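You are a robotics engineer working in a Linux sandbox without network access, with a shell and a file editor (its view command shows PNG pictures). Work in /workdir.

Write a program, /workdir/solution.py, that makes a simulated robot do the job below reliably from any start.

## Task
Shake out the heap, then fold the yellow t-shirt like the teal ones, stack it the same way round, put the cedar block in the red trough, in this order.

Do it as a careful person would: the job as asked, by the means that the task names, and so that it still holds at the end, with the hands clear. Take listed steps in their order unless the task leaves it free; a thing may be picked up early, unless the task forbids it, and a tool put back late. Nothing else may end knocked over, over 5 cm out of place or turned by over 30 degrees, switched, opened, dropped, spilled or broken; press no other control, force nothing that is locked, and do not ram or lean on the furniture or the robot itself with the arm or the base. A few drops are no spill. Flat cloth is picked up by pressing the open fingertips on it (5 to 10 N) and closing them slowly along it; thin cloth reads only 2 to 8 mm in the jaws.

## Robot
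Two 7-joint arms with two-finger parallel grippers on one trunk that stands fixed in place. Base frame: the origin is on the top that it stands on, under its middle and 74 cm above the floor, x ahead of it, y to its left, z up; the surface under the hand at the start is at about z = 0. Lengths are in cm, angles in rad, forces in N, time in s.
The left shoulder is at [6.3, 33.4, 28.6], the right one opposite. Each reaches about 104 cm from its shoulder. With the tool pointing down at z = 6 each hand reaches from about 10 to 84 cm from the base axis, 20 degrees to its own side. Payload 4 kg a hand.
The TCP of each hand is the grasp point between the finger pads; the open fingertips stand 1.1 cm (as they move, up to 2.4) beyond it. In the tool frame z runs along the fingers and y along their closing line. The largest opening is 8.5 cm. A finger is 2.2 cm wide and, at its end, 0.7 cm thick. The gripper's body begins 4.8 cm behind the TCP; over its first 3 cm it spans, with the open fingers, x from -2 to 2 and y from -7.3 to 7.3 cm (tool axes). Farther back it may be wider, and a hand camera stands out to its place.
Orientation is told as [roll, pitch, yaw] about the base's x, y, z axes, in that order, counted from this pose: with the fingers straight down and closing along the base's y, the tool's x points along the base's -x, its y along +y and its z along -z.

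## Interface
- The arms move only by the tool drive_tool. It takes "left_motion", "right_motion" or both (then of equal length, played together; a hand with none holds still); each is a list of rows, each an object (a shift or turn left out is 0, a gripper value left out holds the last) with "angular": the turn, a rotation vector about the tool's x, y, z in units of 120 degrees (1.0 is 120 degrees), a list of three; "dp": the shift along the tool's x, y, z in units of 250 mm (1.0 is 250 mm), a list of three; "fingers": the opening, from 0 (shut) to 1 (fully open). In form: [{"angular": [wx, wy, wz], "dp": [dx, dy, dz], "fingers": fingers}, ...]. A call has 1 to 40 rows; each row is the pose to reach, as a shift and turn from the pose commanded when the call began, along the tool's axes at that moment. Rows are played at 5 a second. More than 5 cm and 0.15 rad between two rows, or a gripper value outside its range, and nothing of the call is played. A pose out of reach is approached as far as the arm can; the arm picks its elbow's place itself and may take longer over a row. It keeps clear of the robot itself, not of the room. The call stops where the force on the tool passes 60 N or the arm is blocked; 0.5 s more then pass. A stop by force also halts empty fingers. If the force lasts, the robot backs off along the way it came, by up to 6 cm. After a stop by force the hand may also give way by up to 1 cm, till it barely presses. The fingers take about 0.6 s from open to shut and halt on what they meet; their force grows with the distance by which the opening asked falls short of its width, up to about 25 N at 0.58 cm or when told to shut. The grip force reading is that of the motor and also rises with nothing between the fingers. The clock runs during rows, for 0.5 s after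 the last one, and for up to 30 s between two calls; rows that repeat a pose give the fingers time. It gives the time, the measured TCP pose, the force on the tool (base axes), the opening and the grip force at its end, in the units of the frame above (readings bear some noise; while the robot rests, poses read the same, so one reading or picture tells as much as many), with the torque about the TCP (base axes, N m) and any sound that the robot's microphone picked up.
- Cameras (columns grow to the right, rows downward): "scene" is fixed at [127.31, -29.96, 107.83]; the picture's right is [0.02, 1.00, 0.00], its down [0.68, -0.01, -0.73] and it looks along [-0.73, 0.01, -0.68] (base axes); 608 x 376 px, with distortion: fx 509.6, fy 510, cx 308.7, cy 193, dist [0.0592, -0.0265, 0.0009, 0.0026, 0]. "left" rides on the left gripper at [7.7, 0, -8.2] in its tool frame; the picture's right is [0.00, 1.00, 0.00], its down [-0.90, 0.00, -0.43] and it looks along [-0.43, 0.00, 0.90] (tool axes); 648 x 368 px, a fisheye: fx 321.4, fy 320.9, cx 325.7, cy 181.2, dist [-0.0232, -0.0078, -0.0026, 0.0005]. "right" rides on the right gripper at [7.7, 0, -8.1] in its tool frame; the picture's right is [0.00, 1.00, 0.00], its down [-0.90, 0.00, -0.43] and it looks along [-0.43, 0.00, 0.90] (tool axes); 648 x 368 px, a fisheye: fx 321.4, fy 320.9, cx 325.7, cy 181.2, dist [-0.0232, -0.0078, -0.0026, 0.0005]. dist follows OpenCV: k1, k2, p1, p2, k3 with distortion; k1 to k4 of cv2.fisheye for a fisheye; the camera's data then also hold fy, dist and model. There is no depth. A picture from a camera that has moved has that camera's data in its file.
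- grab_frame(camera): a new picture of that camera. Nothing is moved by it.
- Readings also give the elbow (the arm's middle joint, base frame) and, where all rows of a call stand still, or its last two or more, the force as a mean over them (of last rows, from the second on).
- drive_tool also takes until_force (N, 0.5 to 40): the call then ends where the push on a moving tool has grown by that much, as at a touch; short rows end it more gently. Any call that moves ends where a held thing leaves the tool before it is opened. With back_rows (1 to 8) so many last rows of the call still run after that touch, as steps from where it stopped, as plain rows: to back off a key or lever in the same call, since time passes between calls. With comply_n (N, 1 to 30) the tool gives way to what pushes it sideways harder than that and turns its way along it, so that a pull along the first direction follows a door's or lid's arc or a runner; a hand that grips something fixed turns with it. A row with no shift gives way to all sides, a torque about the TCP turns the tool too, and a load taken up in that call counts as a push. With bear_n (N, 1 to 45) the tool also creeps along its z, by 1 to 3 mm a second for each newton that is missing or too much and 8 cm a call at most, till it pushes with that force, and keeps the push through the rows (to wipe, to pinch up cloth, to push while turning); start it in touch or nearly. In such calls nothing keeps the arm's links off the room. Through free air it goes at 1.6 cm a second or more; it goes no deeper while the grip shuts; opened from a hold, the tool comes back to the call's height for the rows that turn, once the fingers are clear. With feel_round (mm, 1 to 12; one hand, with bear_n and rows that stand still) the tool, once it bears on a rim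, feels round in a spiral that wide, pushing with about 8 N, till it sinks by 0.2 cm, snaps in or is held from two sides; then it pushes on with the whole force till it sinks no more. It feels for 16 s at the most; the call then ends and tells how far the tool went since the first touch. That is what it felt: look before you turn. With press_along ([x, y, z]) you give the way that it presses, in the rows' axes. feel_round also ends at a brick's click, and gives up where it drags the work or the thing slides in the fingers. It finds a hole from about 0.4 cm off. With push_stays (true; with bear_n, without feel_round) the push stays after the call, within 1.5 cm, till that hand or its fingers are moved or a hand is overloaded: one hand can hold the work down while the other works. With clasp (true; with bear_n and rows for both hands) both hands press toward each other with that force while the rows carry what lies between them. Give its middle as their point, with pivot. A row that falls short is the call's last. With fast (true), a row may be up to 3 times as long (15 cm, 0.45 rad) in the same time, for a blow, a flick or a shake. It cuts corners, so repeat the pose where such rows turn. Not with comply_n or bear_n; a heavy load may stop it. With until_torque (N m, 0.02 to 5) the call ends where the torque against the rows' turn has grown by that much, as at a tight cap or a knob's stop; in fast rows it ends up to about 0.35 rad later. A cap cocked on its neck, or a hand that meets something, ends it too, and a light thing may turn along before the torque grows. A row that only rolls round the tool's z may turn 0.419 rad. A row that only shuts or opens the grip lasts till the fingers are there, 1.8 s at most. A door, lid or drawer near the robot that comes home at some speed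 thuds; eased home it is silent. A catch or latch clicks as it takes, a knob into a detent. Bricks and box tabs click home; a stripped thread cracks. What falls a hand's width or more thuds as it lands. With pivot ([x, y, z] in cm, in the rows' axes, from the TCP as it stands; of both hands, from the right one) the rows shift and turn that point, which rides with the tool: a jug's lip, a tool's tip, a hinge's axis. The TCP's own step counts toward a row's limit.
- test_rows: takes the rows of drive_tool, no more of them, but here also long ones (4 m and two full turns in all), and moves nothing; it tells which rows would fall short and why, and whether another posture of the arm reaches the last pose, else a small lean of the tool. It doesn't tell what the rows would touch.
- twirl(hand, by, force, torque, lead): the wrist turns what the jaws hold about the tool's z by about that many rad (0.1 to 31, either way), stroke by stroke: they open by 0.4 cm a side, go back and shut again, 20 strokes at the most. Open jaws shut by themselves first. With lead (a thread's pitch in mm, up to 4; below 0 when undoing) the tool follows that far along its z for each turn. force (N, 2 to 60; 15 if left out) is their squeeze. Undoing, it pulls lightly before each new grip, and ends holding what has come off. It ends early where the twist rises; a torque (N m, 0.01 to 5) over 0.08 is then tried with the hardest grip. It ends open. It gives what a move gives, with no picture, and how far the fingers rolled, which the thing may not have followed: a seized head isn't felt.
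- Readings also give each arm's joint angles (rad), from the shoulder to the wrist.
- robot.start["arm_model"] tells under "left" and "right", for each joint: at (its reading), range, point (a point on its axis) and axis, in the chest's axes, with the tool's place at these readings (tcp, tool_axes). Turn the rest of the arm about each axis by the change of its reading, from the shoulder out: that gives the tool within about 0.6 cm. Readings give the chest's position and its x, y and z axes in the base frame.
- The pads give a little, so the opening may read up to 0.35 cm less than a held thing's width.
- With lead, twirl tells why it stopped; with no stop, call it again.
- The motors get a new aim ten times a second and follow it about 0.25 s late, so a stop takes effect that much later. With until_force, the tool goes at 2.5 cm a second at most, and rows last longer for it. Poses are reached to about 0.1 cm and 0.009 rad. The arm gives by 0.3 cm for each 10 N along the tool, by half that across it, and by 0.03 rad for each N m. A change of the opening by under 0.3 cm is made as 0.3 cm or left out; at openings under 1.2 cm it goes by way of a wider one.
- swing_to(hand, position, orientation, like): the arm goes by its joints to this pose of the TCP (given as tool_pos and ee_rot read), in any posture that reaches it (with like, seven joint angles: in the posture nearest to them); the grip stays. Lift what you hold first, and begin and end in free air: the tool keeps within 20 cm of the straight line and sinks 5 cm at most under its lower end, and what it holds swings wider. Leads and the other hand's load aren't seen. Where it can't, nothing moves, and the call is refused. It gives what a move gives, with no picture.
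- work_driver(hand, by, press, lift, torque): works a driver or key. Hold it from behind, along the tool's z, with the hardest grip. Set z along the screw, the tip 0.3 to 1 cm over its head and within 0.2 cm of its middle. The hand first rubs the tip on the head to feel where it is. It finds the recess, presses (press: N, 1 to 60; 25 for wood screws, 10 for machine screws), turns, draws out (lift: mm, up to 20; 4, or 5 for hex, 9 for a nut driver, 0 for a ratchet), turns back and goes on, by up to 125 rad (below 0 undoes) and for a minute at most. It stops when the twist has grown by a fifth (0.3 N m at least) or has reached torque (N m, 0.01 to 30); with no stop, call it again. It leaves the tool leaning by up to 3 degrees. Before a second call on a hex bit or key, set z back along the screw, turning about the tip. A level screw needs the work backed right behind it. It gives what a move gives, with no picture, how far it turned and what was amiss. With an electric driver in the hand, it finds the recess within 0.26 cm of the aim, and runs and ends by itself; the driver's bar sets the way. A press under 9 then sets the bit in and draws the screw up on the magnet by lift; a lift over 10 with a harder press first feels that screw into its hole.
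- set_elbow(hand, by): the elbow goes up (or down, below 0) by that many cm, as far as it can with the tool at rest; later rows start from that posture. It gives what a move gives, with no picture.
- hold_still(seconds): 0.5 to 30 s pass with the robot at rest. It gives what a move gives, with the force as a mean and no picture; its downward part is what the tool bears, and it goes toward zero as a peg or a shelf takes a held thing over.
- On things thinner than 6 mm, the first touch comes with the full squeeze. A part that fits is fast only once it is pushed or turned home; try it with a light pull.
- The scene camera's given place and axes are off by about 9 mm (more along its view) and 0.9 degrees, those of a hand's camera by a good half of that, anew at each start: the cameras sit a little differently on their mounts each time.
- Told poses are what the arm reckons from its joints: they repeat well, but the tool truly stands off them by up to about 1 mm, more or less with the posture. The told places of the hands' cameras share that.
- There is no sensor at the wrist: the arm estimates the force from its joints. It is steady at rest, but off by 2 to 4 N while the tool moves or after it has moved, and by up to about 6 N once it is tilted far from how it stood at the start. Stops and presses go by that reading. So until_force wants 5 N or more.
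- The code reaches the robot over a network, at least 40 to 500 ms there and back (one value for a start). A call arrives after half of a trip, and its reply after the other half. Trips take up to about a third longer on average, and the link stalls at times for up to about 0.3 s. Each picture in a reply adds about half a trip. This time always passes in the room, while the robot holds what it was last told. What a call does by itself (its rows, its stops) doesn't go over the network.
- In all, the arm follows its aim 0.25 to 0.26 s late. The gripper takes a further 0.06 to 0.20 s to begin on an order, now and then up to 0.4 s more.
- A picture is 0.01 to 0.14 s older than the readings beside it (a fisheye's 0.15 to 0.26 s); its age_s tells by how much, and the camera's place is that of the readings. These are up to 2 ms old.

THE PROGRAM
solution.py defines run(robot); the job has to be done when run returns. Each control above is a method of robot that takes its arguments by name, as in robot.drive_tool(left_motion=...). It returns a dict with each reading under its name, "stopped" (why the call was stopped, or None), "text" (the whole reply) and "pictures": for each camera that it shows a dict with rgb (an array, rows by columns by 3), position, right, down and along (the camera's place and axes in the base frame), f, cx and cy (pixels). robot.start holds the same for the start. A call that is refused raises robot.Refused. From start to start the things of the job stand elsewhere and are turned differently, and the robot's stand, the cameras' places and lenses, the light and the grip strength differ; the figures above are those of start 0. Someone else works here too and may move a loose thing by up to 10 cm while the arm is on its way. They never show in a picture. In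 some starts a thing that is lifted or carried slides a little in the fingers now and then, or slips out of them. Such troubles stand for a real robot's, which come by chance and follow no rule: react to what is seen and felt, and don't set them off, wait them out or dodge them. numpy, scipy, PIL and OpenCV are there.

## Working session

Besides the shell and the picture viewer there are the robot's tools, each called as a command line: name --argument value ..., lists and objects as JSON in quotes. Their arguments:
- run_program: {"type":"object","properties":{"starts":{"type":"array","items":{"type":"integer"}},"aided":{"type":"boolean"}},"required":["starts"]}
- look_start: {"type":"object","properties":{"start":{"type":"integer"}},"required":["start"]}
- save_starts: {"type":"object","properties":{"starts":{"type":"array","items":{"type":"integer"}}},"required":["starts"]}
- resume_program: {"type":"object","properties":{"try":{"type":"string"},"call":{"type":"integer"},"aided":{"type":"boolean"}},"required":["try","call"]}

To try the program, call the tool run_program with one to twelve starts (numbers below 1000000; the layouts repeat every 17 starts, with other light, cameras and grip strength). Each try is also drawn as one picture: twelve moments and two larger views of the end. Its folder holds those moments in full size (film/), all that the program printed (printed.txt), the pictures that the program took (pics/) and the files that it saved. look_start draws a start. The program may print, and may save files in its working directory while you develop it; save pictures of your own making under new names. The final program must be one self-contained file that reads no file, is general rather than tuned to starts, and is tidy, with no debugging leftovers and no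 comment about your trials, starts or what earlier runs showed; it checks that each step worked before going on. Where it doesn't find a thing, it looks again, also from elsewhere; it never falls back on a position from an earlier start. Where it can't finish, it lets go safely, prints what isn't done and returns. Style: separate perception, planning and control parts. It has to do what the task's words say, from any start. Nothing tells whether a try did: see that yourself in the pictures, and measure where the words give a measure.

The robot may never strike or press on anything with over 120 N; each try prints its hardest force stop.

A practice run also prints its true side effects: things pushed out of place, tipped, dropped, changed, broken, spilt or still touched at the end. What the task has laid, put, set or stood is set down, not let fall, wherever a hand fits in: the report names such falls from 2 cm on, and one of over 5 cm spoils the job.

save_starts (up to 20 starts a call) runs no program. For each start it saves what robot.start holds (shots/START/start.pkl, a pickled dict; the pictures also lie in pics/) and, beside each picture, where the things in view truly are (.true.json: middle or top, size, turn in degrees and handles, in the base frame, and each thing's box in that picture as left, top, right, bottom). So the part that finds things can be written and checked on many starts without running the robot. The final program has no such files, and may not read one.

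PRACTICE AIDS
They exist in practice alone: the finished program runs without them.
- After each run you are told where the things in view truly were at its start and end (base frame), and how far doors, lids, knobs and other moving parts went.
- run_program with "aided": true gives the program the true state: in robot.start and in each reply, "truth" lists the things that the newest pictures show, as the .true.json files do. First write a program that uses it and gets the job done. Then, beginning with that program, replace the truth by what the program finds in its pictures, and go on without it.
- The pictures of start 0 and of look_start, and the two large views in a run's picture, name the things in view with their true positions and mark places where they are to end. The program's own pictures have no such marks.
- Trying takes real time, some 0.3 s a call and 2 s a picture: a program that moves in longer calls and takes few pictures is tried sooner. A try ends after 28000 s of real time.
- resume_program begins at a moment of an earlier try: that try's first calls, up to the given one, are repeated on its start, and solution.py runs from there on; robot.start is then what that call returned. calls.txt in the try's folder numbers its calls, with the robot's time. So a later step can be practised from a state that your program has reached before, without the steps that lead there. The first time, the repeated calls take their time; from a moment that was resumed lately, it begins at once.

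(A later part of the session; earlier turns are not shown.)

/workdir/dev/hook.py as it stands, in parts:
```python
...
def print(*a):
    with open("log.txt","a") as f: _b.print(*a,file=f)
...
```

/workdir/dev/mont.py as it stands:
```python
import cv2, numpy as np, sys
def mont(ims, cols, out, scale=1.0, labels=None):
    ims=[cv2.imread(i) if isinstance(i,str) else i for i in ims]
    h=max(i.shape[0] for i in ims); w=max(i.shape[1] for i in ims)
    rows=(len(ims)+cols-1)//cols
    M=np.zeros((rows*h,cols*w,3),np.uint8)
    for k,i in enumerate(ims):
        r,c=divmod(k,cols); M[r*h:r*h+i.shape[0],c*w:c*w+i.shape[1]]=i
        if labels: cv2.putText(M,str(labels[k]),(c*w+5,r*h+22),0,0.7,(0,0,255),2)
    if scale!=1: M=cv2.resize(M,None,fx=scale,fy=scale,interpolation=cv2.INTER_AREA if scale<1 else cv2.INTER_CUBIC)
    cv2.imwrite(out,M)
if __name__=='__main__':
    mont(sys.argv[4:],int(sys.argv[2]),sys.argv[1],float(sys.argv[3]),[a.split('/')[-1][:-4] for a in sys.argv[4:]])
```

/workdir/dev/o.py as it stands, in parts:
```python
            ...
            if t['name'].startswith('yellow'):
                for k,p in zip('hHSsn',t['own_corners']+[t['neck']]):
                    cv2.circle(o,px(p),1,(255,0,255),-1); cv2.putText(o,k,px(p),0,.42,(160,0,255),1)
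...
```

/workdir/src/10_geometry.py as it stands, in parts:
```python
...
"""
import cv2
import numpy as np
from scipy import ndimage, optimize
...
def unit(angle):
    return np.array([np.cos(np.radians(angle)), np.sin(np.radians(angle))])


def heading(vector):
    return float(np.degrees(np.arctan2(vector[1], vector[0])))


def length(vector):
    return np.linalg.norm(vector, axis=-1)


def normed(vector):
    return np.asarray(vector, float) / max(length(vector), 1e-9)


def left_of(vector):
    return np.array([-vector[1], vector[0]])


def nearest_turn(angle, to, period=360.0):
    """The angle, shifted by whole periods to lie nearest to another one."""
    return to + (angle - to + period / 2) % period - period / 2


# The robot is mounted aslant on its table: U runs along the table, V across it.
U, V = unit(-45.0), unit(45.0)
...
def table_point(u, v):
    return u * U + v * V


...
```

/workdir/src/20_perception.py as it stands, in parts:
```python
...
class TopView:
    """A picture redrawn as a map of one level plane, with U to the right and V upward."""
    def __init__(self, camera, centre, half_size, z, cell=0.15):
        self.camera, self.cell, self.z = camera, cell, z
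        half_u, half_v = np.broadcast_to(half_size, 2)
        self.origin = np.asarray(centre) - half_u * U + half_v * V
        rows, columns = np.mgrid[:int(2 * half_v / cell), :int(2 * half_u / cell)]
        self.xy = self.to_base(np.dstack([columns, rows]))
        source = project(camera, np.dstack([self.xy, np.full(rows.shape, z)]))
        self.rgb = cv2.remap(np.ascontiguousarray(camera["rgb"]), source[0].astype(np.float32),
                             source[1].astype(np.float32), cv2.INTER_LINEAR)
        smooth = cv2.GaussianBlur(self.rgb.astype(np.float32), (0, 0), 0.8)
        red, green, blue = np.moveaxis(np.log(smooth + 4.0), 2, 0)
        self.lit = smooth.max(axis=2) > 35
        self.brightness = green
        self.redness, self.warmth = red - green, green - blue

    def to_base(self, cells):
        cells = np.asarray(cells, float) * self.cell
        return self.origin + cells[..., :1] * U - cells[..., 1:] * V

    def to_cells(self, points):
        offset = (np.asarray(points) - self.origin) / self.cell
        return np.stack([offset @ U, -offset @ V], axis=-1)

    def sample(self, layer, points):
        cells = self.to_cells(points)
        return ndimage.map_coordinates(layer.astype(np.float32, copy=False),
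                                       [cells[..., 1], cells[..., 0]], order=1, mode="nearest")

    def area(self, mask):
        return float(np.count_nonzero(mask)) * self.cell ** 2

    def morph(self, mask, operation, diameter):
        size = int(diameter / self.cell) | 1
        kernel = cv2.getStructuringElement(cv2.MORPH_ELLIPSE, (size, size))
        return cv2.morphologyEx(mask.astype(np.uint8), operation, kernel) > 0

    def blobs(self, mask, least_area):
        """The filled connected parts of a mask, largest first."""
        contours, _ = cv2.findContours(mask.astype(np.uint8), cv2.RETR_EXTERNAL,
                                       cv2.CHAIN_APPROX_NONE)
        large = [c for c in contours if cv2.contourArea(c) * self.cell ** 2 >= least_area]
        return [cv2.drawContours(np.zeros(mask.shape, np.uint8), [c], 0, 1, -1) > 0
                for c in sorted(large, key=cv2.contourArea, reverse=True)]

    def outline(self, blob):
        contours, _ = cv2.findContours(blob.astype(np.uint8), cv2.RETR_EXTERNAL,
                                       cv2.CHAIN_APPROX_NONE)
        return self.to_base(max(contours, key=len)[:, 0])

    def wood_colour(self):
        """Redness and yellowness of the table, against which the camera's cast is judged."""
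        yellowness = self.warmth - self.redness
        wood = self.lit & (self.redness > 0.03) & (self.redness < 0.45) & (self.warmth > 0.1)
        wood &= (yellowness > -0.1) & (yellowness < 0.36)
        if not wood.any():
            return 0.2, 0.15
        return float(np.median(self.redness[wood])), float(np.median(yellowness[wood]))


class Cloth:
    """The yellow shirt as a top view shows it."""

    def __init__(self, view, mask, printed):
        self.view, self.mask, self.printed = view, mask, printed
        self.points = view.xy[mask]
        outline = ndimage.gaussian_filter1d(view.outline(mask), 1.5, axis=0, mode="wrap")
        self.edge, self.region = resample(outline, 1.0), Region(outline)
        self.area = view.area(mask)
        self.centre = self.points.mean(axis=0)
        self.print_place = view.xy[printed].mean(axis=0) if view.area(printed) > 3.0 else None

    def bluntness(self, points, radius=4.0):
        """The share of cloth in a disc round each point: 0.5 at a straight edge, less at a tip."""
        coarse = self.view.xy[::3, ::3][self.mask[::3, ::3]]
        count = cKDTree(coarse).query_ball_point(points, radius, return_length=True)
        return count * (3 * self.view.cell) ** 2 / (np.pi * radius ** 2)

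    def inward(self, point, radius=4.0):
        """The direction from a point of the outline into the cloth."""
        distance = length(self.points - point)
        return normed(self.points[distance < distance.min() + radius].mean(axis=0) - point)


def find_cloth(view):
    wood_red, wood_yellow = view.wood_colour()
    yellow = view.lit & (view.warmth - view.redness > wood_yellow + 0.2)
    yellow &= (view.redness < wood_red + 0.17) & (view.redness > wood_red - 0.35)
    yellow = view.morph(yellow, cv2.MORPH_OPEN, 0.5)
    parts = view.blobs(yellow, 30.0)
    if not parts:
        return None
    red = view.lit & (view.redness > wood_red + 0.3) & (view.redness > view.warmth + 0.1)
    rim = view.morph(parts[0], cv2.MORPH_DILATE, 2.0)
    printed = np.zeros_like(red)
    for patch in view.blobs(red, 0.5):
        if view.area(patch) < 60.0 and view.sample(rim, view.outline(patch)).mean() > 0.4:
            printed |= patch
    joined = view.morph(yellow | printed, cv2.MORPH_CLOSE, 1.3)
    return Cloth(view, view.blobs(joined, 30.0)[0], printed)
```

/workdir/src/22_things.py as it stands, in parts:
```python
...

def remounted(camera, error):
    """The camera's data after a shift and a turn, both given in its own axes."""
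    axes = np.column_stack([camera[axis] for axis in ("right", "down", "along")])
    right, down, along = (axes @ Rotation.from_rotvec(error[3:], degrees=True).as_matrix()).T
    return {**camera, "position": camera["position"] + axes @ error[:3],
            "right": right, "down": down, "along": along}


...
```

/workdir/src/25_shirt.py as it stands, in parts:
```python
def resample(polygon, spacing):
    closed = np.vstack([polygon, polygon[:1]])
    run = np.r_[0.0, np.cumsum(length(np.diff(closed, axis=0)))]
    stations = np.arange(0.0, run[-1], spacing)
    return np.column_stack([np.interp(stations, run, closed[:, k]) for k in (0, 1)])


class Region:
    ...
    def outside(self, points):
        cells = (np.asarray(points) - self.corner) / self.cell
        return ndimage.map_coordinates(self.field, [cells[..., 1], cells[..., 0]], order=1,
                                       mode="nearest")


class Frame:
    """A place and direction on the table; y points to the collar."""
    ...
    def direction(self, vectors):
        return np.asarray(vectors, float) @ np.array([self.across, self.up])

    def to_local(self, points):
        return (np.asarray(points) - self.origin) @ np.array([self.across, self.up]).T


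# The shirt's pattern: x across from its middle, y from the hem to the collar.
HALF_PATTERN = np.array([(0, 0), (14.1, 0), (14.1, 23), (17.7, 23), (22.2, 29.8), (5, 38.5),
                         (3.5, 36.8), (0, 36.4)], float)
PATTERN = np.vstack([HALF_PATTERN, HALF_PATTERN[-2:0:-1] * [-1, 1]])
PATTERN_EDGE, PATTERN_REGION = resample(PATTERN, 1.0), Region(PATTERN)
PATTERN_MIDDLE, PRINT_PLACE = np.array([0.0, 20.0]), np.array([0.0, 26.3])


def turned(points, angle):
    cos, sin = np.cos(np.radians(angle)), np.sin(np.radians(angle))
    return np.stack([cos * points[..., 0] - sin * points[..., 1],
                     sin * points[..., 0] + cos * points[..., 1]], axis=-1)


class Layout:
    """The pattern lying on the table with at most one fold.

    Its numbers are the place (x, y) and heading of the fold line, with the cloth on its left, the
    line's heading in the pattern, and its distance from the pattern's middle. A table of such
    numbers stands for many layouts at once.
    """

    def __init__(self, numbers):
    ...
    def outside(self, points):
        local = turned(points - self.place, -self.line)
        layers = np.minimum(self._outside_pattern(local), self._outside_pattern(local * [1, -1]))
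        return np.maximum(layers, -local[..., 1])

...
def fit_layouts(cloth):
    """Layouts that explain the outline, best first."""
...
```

View /workdir/dev/m0.png

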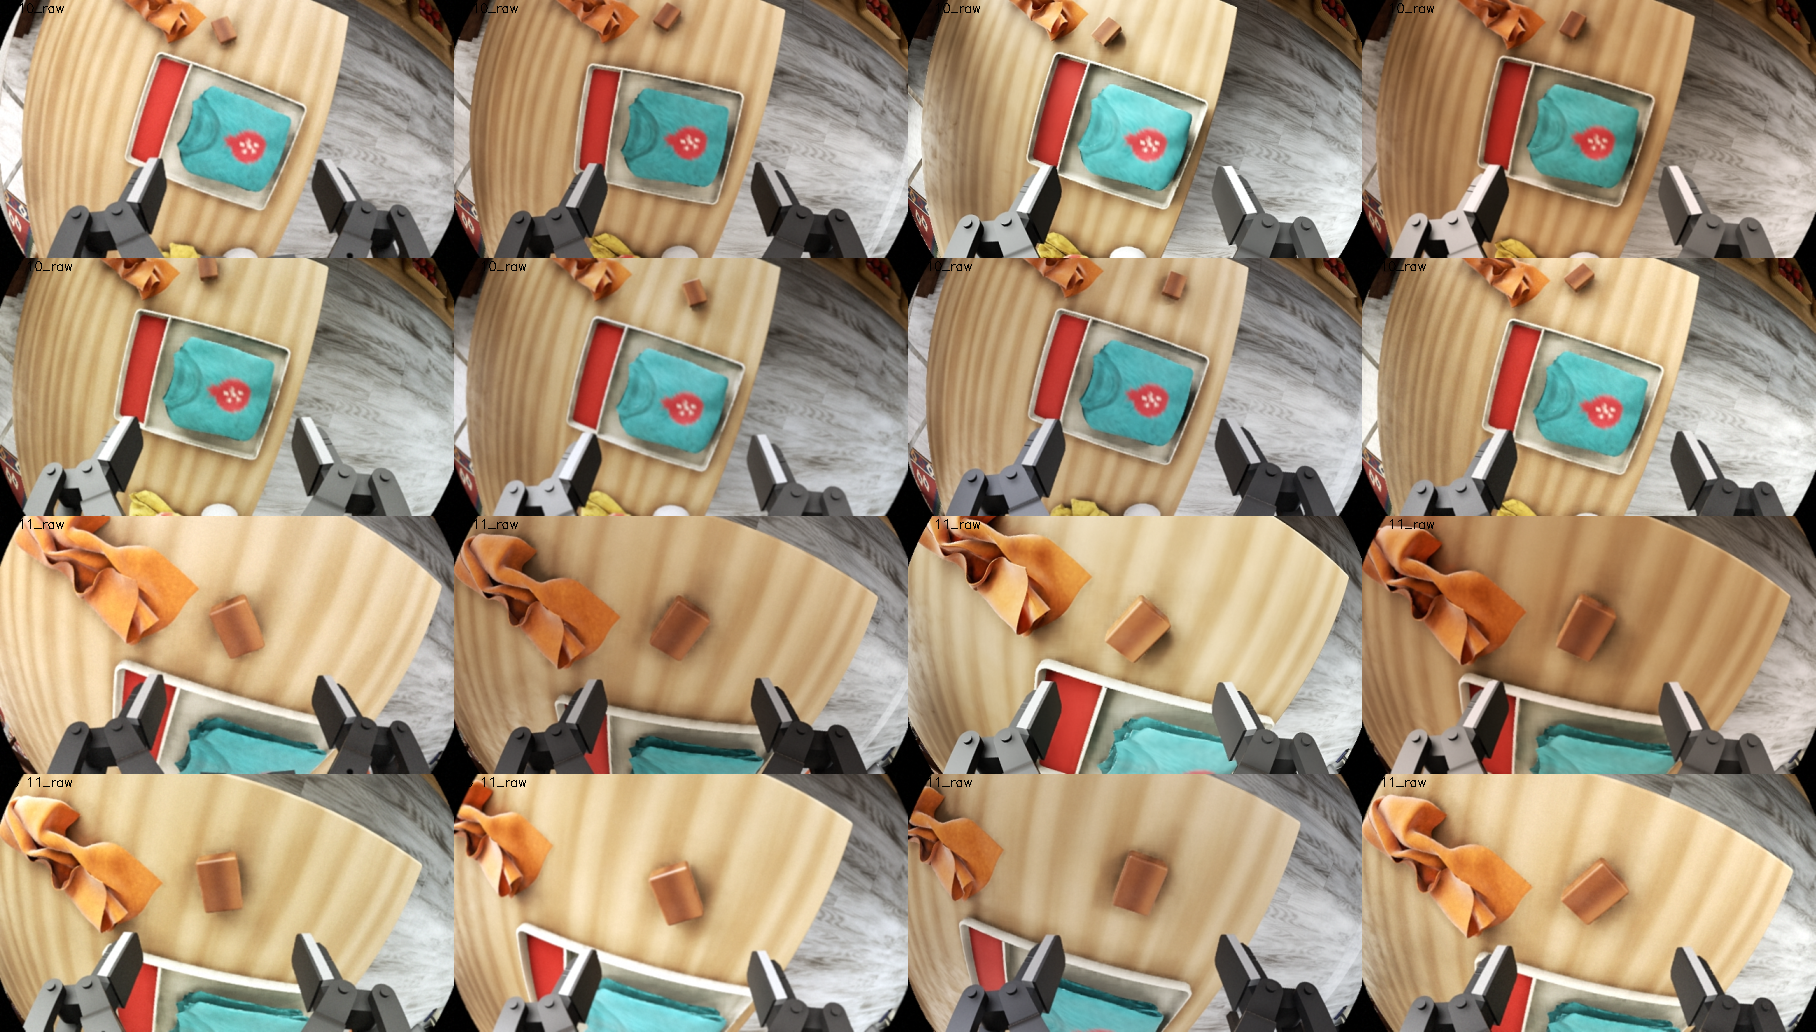

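```bash
cd /workdir && cat > dev/t3.py <<'EOF'
import pickle,glob,sys; sys.path.insert(0,'/workdir/dev')
from mont import mont
for f in sorted(glob.glob('/workdir/src/[123]*.py')): exec(open(f).read())
M=pickle.load(open('/workdir/dev/mounts.pkl','rb')); ims=[];im2=[]
for d,(e,T) in M.items():
    cam=remounted(pickle.load(open(glob.glob(d+'/s11*.pkl')[0],'rb'))['cam'],e)
    b=T['cedar block']; v=TopView(cam,b['centre'][:2],14,2.4); wr,wy=v.wood_colour(); ww=wr+wy
    Q=Frame(b['centre'][:2],unit(b['yaw'])).to_local(v.xy); m=(abs(Q)<[1.6,2.3]).all(-1)
    nap=(length(v.xy-[62,-52])<4)&(v.redness>wr+.15)
    f=lambda m:f"{np.percentile(v.redness[m]-wr,[3,50,97]).round(2)} {np.percentile(v.warmth[m]-ww,[3,50,97]).round(2)}" if m.any() else ''
    s=f"{d[-2:]} wood {wr:.2f} {ww:.2f} blk {f(m)} nap {f(nap)}"
    ims.append(cv2.applyColorMap(np.clip((v.redness-wr+.1)*300,0,255).astype('u1'),cv2.COLORMAP_JET)); im2.append(cv2.applyColorMap(np.clip((v.warmth-ww+.2)*300,0,255).astype('u1'),cv2.COLORMAP_JET))
    cam=remounted(pickle.load(open(glob.glob(d+'/s10*.pkl')[0],'rb'))['cam'],e); t=T['red trough']; v=TopView(cam,t['top'][:2],24,.4); wr,wy=v.wood_colour(); ww=wr+wy
    print(s,'tr',f(length(v.xy-t['top'][:2])<2.4))
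mont(ims+im2,8,'/workdir/dev/m0.png')
EOF
python3 dev/t3.py
```

```text
t0 wood 0.13 0.24 blk [0.25 0.36 0.4 ] [0.13 0.19 0.22] nap [0.18 0.3  0.51] [0.1  0.46 0.57] tr [0.93 0.96 1.02] [-0.15 -0.13 -0.11]
t1 wood 0.18 0.30 blk [0.28 0.36 0.4 ] [0.09 0.14 0.18] nap [0.19 0.43 0.54] [0.03 0.5  0.59] tr [1.   1.03 1.12] [-0.19 -0.17 -0.15]
10 wood 0.11 0.26 blk [0.11 0.31 0.39] [0.04 0.2  0.25] nap [0.18 0.37 0.7 ] [0.13 0.52 0.73] tr [0.89 0.96 1.1 ] [-0.15 -0.13 -0.12]
11 wood 0.26 0.39 blk [0.26 0.32 0.36] [0.05 0.11 0.15] nap [0.17 0.46 0.64] [0.05 0.53 0.75] tr [1.03 1.06 1.11] [-0.19 -0.17 -0.14]
13 wood 0.12 0.30 blk [0.24 0.35 0.4 ] [0.11 0.16 0.21] nap [0.16 0.32 0.51] [0.08 0.48 0.58] tr [0.96 0.99 1.1 ] [-0.16 -0.14 -0.11]
15 wood 0.12 0.27 blk [0.27 0.37 0.43] [0.12 0.18 0.22] nap [0.21 0.26 0.39] [0.3  0.39 0.51] tr [1.01 1.05 1.18] [-0.17 -0.15 -0.13]
t2 wood 0.14 0.25 blk [0.26 0.36 0.41] [0.1  0.15 0.19] nap  tr [0.98 1.01 1.12] [-0.18 -0.16 -0.14]
t7 wood 0.14 0.28 blk [0.25 0.35 0.42] [0.13 0.18 0.22] nap [0.19 0.36 0.53] [0.11 0.48 0.59] tr [0.99 1.04 1.12] [-0.17 -0.15 -0.13]
```

View /workdir/dev/m0.png

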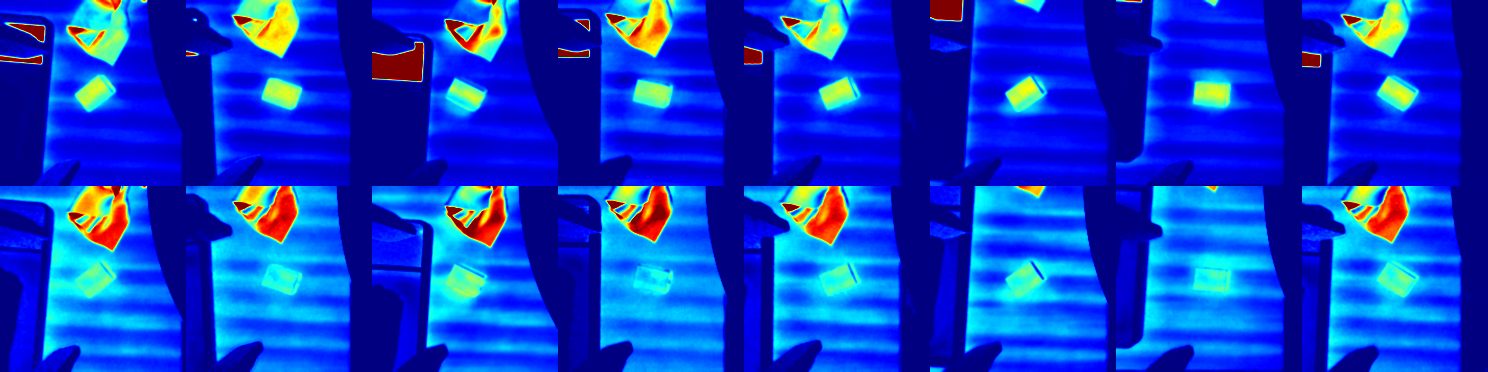

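```bash
cd /workdir && mkdir -p dev/bak && cp -r src dev/bak/src_a && mv src/22_things.py src/27_things.py && python3 - <<'EOF'
p='/workdir/src/20_perception.py'; s=open(p).read()
s=s.replace('''        self.brightness = green
        self.redness, self.warmth = red - green, green - blue
''','''        self.redness, self.warmth = self._against_wood(red - green, green - blue)

    def _against_wood(self, redness, warmth):
        """Tells colours as differences from the table's, which takes out the camera's cast."""
        wood = self.lit & (redness > 0.03) & (redness < 0.45) & (warmth > 0.1)
        wood &= (warmth - redness > -0.1) & (warmth - redness < 0.36)
        if not wood.any():
            return redness - 0.17, warmth - 0.3
        return redness - np.median(redness[wood]), warmth - np.median(warmth[wood])
''')
a=s.index("    def wood_colour"); b=s.index("class Cloth")
s=s[:a].rstrip()+'''

    def rectangle(self, blob):
        """The frame (y along the long side) and the size of the least box round a blob."""
        centre, (first, second), angle = cv2.minAreaRect(self.outline(blob).astype(np.float32))
        return Frame(centre, unit(angle + 90.0 * (second > first))), np.sort([first, second])


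'''+s[b:]
a=s.index("def find_cloth")
s=s[:a]+'''def find_cloth(view):
    yellow = view.lit & (view.warmth - view.redness > 0.2)
    yellow &= (view.redness < 0.17) & (view.redness > -0.35)
    yellow = view.morph(yellow, cv2.MORPH_OPEN, 0.5)
    parts = view.blobs(yellow, 60.0)
    if not parts:
        return None
    red = view.lit & (view.redness > 0.3) & (view.redness > view.warmth + 0.25)
    rim = view.morph(parts[0], cv2.MORPH_DILATE, 2.0)
    printed = np.zeros_like(red)
    for patch in view.blobs(red, 0.5):
        if view.area(patch) < 60.0 and view.sample(rim, view.outline(patch)).mean() > 0.55:
            printed |= patch
    joined = view.morph(yellow | printed, cv2.MORPH_CLOSE, 1.3)
    return Cloth(view, view.blobs(joined, 60.0)[0], printed)


'''
s=s.replace('''        return normed(self.points[distance < distance.min() + radius].mean(axis=0) - point)
''','''        return normed(self.points[distance < distance.min() + radius].mean(axis=0) - point)

    def reach(self, point, direction):
        """How far the cloth extends from a point in a direction."""
        offsets = self.points - point
        return (offsets[abs(offsets @ left_of(direction)) < 0.5] @ direction).max(initial=-99.0)
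''')
open(p,'w').write(s)

p='/workdir/src/25_shirt.py'; s=open(p).read()
a=s.index("# The shirt's pattern"); geo=s[:a]; s=s[a:]
a=s.index("def turned"); b=s.index("class Layout"); geo=s[a:b]+geo; s=s[:a]+s[b:]
s=s.replace("PATTERN_MIDDLE, PRINT","BODY_EDGE = PATTERN_EDGE[(PATTERN_EDGE[:, 1] < 17.0) | (abs(PATTERN_EDGE[:, 0]) < 10.0)]\nPATTERN_MIDDLE, PRINT")
s+='''def fit_body(cloth, guess, marks=BODY_EDGE):
    """The frame of a shirt that lies about as guessed, and how far off each mark its edge runs."""
    def misfit(numbers):
        return cloth.region.outside(Frame(numbers[:2], unit(numbers[2])).to_base(marks))

    best = optimize.least_squares(misfit, np.r_[guess.origin, heading(guess.up)], loss="soft_l1",
                                  f_scale=0.5, x_scale=[1, 1, 4]).x
    return Frame(best[:2], unit(best[2])), misfit(best)


class Packet:
    """A folded shirt, fitted to an outline; its frame stands in its middle."""

    def __init__(self, outline, collar_guess):
        edge = resample(outline, 0.5)

        def misfit(numbers):
            local = Frame(numbers[:2], unit(numbers[2])).to_local(edge)
            half_width, half_length, collar = numbers[3:]
            shoulders = PATTERN_REGION.outside(local + [-collar, SHIRT_LENGTH - half_length])
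            return np.max([abs(local[:, 0]) - half_width, -half_length - local[:, 1], shoulders], axis=0)

        best = optimize.least_squares(misfit, np.r_[edge.mean(axis=0), heading(collar_guess), 9, 10, 0],
                                      loss="soft_l1", f_scale=0.3, x_scale=[1, 1, 4, 1, 1, 1]).x
        self.frame, self.size = Frame(best[:2], unit(best[2])), 2 * best[3:5]
        self.collar_offset, self.ragged = best[5], float(abs(misfit(best)).max())


'''
s=s.replace("PATTERN = np.vstack","SHIRT_LENGTH = HALF_PATTERN[:, 1].max()\nPATTERN = np.vstack")
open(p,'w').write(s)
p='/workdir/src/10_geometry.py'; s=open(p).read()
s=s.replace("# The robot is mounted aslant",geo+"# The robot is mounted aslant"); open(p,'w').write(s)

p='/workdir/src/27_things.py'; s=open(p).read()
s='''def find_pile(view):
    """The teal pile's outline and the place of the print on its top shirt."""
    for pile in view.blobs(view.lit & (view.redness < -0.5), 150.0):
        for patch in view.blobs(pile & (view.redness > 0.0), 8.0):
            return view.outline(pile), view.xy[patch].mean(axis=0)
    return None


def find_trough(view):
    """The frame and size of the trough's red floor, which a thing in it may cut in two."""
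    red = view.morph(view.lit & (view.redness > 0.7) & (view.warmth < 0.1), cv2.MORPH_OPEN, 1.5)
    parts = view.blobs(red, 15.0)
    for first, second in combinations_with_replacement(parts, 2):
        frame, size = view.rectangle(first | second)
        if 4.5 < size[0] < 8.5 and 20.0 < size[1] < 26.0:
            return frame, size
    return None


BLOCK_SIZE, BLOCK_HEIGHT = np.array([3.6, 5.0]), 2.4


def find_block(view):
    """The frame of the cedar block; y runs along its long side."""
    cedar = view.lit & (view.redness > 0.18) & (view.redness < 0.72)
    cedar &= (view.warmth > -0.04) & (view.warmth < np.minimum(view.redness, 0.3))
    found = []
    for blob in view.blobs(view.morph(cedar, cv2.MORPH_OPEN, 1.2), 9.0):
        frame, size = view.rectangle(blob)
        off = abs(size - BLOCK_SIZE - 0.3).max()
        if off < 1.6 and view.area(blob) > 0.7 * size.prod():
            found.append((off, frame))
    return min(found, key=lambda item: item[0])[1] if found else None


def find_clutter(view):
    """Points of the orange napkin."""
    orange = view.lit & (view.redness > 0.17) & (view.warmth > 0.32)
    return view.xy[view.morph(orange, cv2.MORPH_OPEN, 0.6)][::7]


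'''+s[s.index("def remounted"):]
open(p,'w').write(s)
p='/workdir/src/10_geometry.py'; s=open(p).read()
s=s.replace('import cv2\n','from itertools import combinations_with_replacement\n\nimport cv2\n'); open(p,'w').write(s)
EOF
cat > dev/t3.py <<'EOF'
import pickle,glob,sys
for f in sorted(glob.glob('/workdir/src/[12]*.py')): exec(open(f).read())
M=pickle.load(open('/workdir/dev/mounts.pkl','rb'))
for d,(e,T) in M.items():
    cams=[remounted(pickle.load(open(f,'rb'))['cam'],e) for f in sorted(glob.glob(d+'/s*.pkl'))]
    b=T['cedar block']; t=T['red trough']; p=T['folded teal t-shirt']; o=[]
    for k in (10,9,0,4):
        F=find_block(TopView(cams[k],table_point(72,0),26,1.2)); o.append(F and (round(float(length(F.origin-b['centre'][:2])),2),round(nearest_turn(heading(F.up)-b['yaw'],0,180))))
    for k in (9,0):
        r=find_trough(TopView(cams[k],p['centre'][:2],28,1.1)); o.append(r and (round(float(length(r[0].origin-t['top'][:2])),2),round(nearest_turn(heading(r[0].up)-t['yaw'],0,180))))
    ol,pr=find_pile(TopView(cams[9],p['centre'][:2],28,3.4)); P=Packet(ol,ol.mean(0)-pr); G=Frame(p['centre'][:2],unit(p['yaw']+90))
    print(d[-2:],o,G.to_local(P.frame.origin).round(1),round(heading(P.frame.up)-heading(G.up),1),P.size.round(1),round(P.collar_offset,1),round(P.ragged,1))
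n=0
for f in glob.glob('/workdir/shots/*/start.pkl'):
    v=TopView(pickle.load(open(f,'rb'))["pictures"]["scene"],table_point(40,10),(48,38),3.5); n+=bool(find_pile(v)) and length(find_cloth(v).centre-[10,-18])<6
print(n)
EOF
python3 dev/t3.py
```

```text
t0 [(0.22, 3), (0.35, 3), None, None, (0.26, 0), None] [0.1 0.4] 1.2 [16.3 19.8] 3.0 1.0
t1 [(0.18, -2), (0.16, -2), None, None, (0.67, 0), (0.35, 0)] [0.1 0.4] 1.5 [16.4 19.8] 3.0 1.0
10 [(0.35, 1), None, None, None, (0.26, 0), (0.37, 0)] [-0.1  0.4] 0.5 [16.3 19.9] 3.0 1.0
11 [(0.36, -1), (0.11, 0), None, None, (0.11, 0), (0.16, 0)] [-0.1  0.5] 0.7 [16.7 19.9] 3.1 1.1
13 [(0.56, 2), (0.15, -1), None, None, (0.21, 0), (0.15, 0)] [-0.1  0.4] 0.9 [16.5 19.7] 3.0 0.9
15 [(0.64, 0), (0.24, 7), None, None, (0.28, 0), (0.48, 0)] [0.  0.4] 1.3 [16.4 19.8] 3.1 1.1
t2 [(0.15, -1), (0.26, 1), None, None, (0.33, 0), (0.33, 0)] [0.1 0.4] 1.0 [16.5 20. ] 3.3 1.2
t7 [(0.47, -2), (0.12, 0), None, None, (0.21, -1), (0.05, -1)] [0.1 0.6] 0.4 [16.4 19.9] 3.2 1.1
19
```

```bash
cd /workdir && cat > dev/t4.py <<'EOF'
import pickle,glob,sys; sys.path.insert(0,'/workdir/dev')
from mont import mont
for f in sorted(glob.glob('/workdir/src/[12]*.py')): exec(open(f).read())
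M=pickle.load(open('/workdir/dev/mounts.pkl','rb')); ims=[]
def pl(v,o,P,c): cv2.polylines(o,[np.round(v.to_cells(P)).astype('i4')],True,c,1)
for d in ('13','10'):
    d='/workdir/runs/013_start'+d; e,T=M[d]
    cams=[remounted(pickle.load(open(f,'rb'))['cam'],e) for f in sorted(glob.glob(d+'/s*.pkl'))]
    b=T['cedar block']; p=T['folded teal t-shirt']; G=Frame(p['centre'][:2],unit(p['yaw']+90))
    v=TopView(cams[9],p['centre'][:2],14,3.8,.08); o=v.rgb.copy(); pl(v,o,G.to_base(PATTERN-[0,28.5]),(0,0,255)); pl(v,o,G.to_base(np.array([[1,1],[1,-1],[-1,-1],[-1,1]])*[9,9.95]),(255,0,0)); ims.append(o[...,::-1])
    for k in (10,9,4):
        v=TopView(cams[k],b['centre'][:2],8.75,1.2,.05); o=v.rgb.copy(); F=find_block(TopView(cams[k],table_point(72,0),26,1.2))
        if F: pl(v,o,F.to_base(np.array([[1,1],[1,-1],[-1,-1],[-1,1]])*[1.8,2.5]),(0,0,255))
        pl(v,o,Frame(b['centre'][:2],unit(b['yaw'])).to_base(np.array([[1,1],[1,-1],[-1,-1],[-1,1]])*[1.8,2.5]),(0,255,0)); ims.append(o[...,::-1])
mont([np.ascontiguousarray(i) for i in ims],4,'/workdir/dev/m0.png')
for f in glob.glob('/workdir/shots/*/start.pkl'):
    v=TopView(pickle.load(open(f,'rb'))["pictures"]["scene"],table_point(40,10),(48,38),3.5)
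    if not find_pile(v): print(f)
EOF
python3 dev/t4.py
```

```text
/workdir/shots/15/start.pkl
```

View /workdir/dev/m0.png

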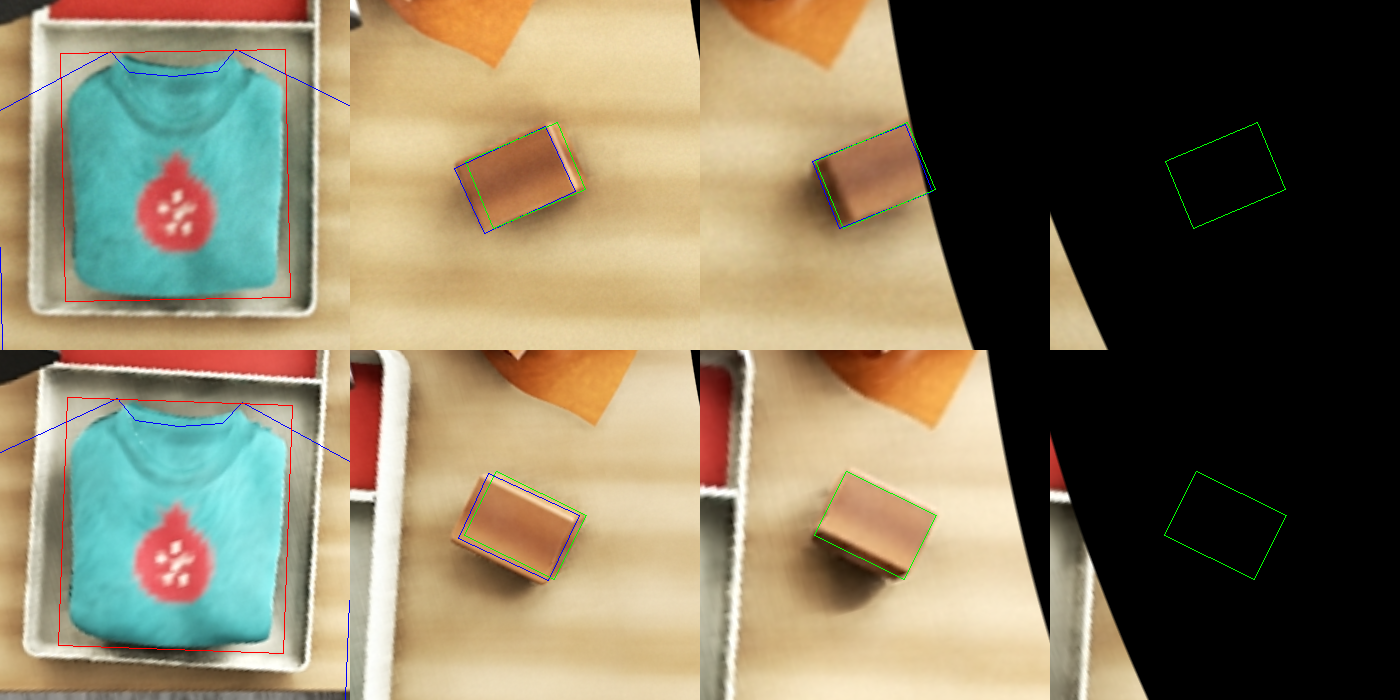

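```bash
cd /workdir && cat > dev/t5.py <<'EOF'
import pickle,glob,sys; sys.path.insert(0,'/workdir/dev')
for f in sorted(glob.glob('/workdir/src/[12]*.py')): exec(open(f).read())
M=pickle.load(open('/workdir/dev/mounts.pkl','rb'))
o=np.full((860,520,3),255,'u1'); px=lambda P:np.round(np.c_[abs(P[:,0])*20+10,(41-P[:,1])*20]).astype('i4')
for k in range(0,42,2): cv2.line(o,(0,(41-k)*20),(520,(41-k)*20),(225,)*3); cv2.line(o,(k*20+10,0),(k*20+10,860),(225,)*3); cv2.putText(o,str(k),(490,(41-k)*20),0,.4,0); cv2.putText(o,str(k),(k*20+10,850),0,.4,0)
for s,ns in {7:(7,9,10),2:(9,10),11:(13,14),10:(9,10)}.items():
    e,T=M[f'/workdir/runs/013_start{s}']
    for n in ns:
        D=pickle.load(open(glob.glob(f'/workdir/runs/012_start{s}/s{n:02d}*.pkl')[0],'rb')); C=find_cloth(TopView(remounted(D['cam'],e),table_point(30,21),(42,34),.5))
        L=fit_layouts(C)[0]; a,b=L.to_base([[0,10],[0,25]]); F,m=fit_body(C,Frame(a-10*normed(b-a),b-a)); print(s,n,abs(m).max().round(1),end=' | ')
        cv2.polylines(o,[px(F.to_local(C.view.outline(C.mask)[::2]))],True,(200,150,0),1)
        for t in D['truth']:
            if t['name'].startswith('yellow'):
                for p in px(F.to_local(np.array(t['own_corners']+[t['neck']])[:,:2])): cv2.circle(o,tuple(int(x) for x in p),3,(0,160,0),-1)
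cv2.polylines(o,[px(HALF_PATTERN)],False,(0,0,255),2); cv2.imwrite('/workdir/dev/m0.png',o)
EOF
python3 dev/t5.py
```

```text
7 7 1.4 | 7 9 1.4 | 7 10 1.6 | 2 9 1.4 | 2 10 1.6 | 11 13 2.0 | 11 14 1.9 | 10 9 3.3 | 10 10 1.2 | 
```

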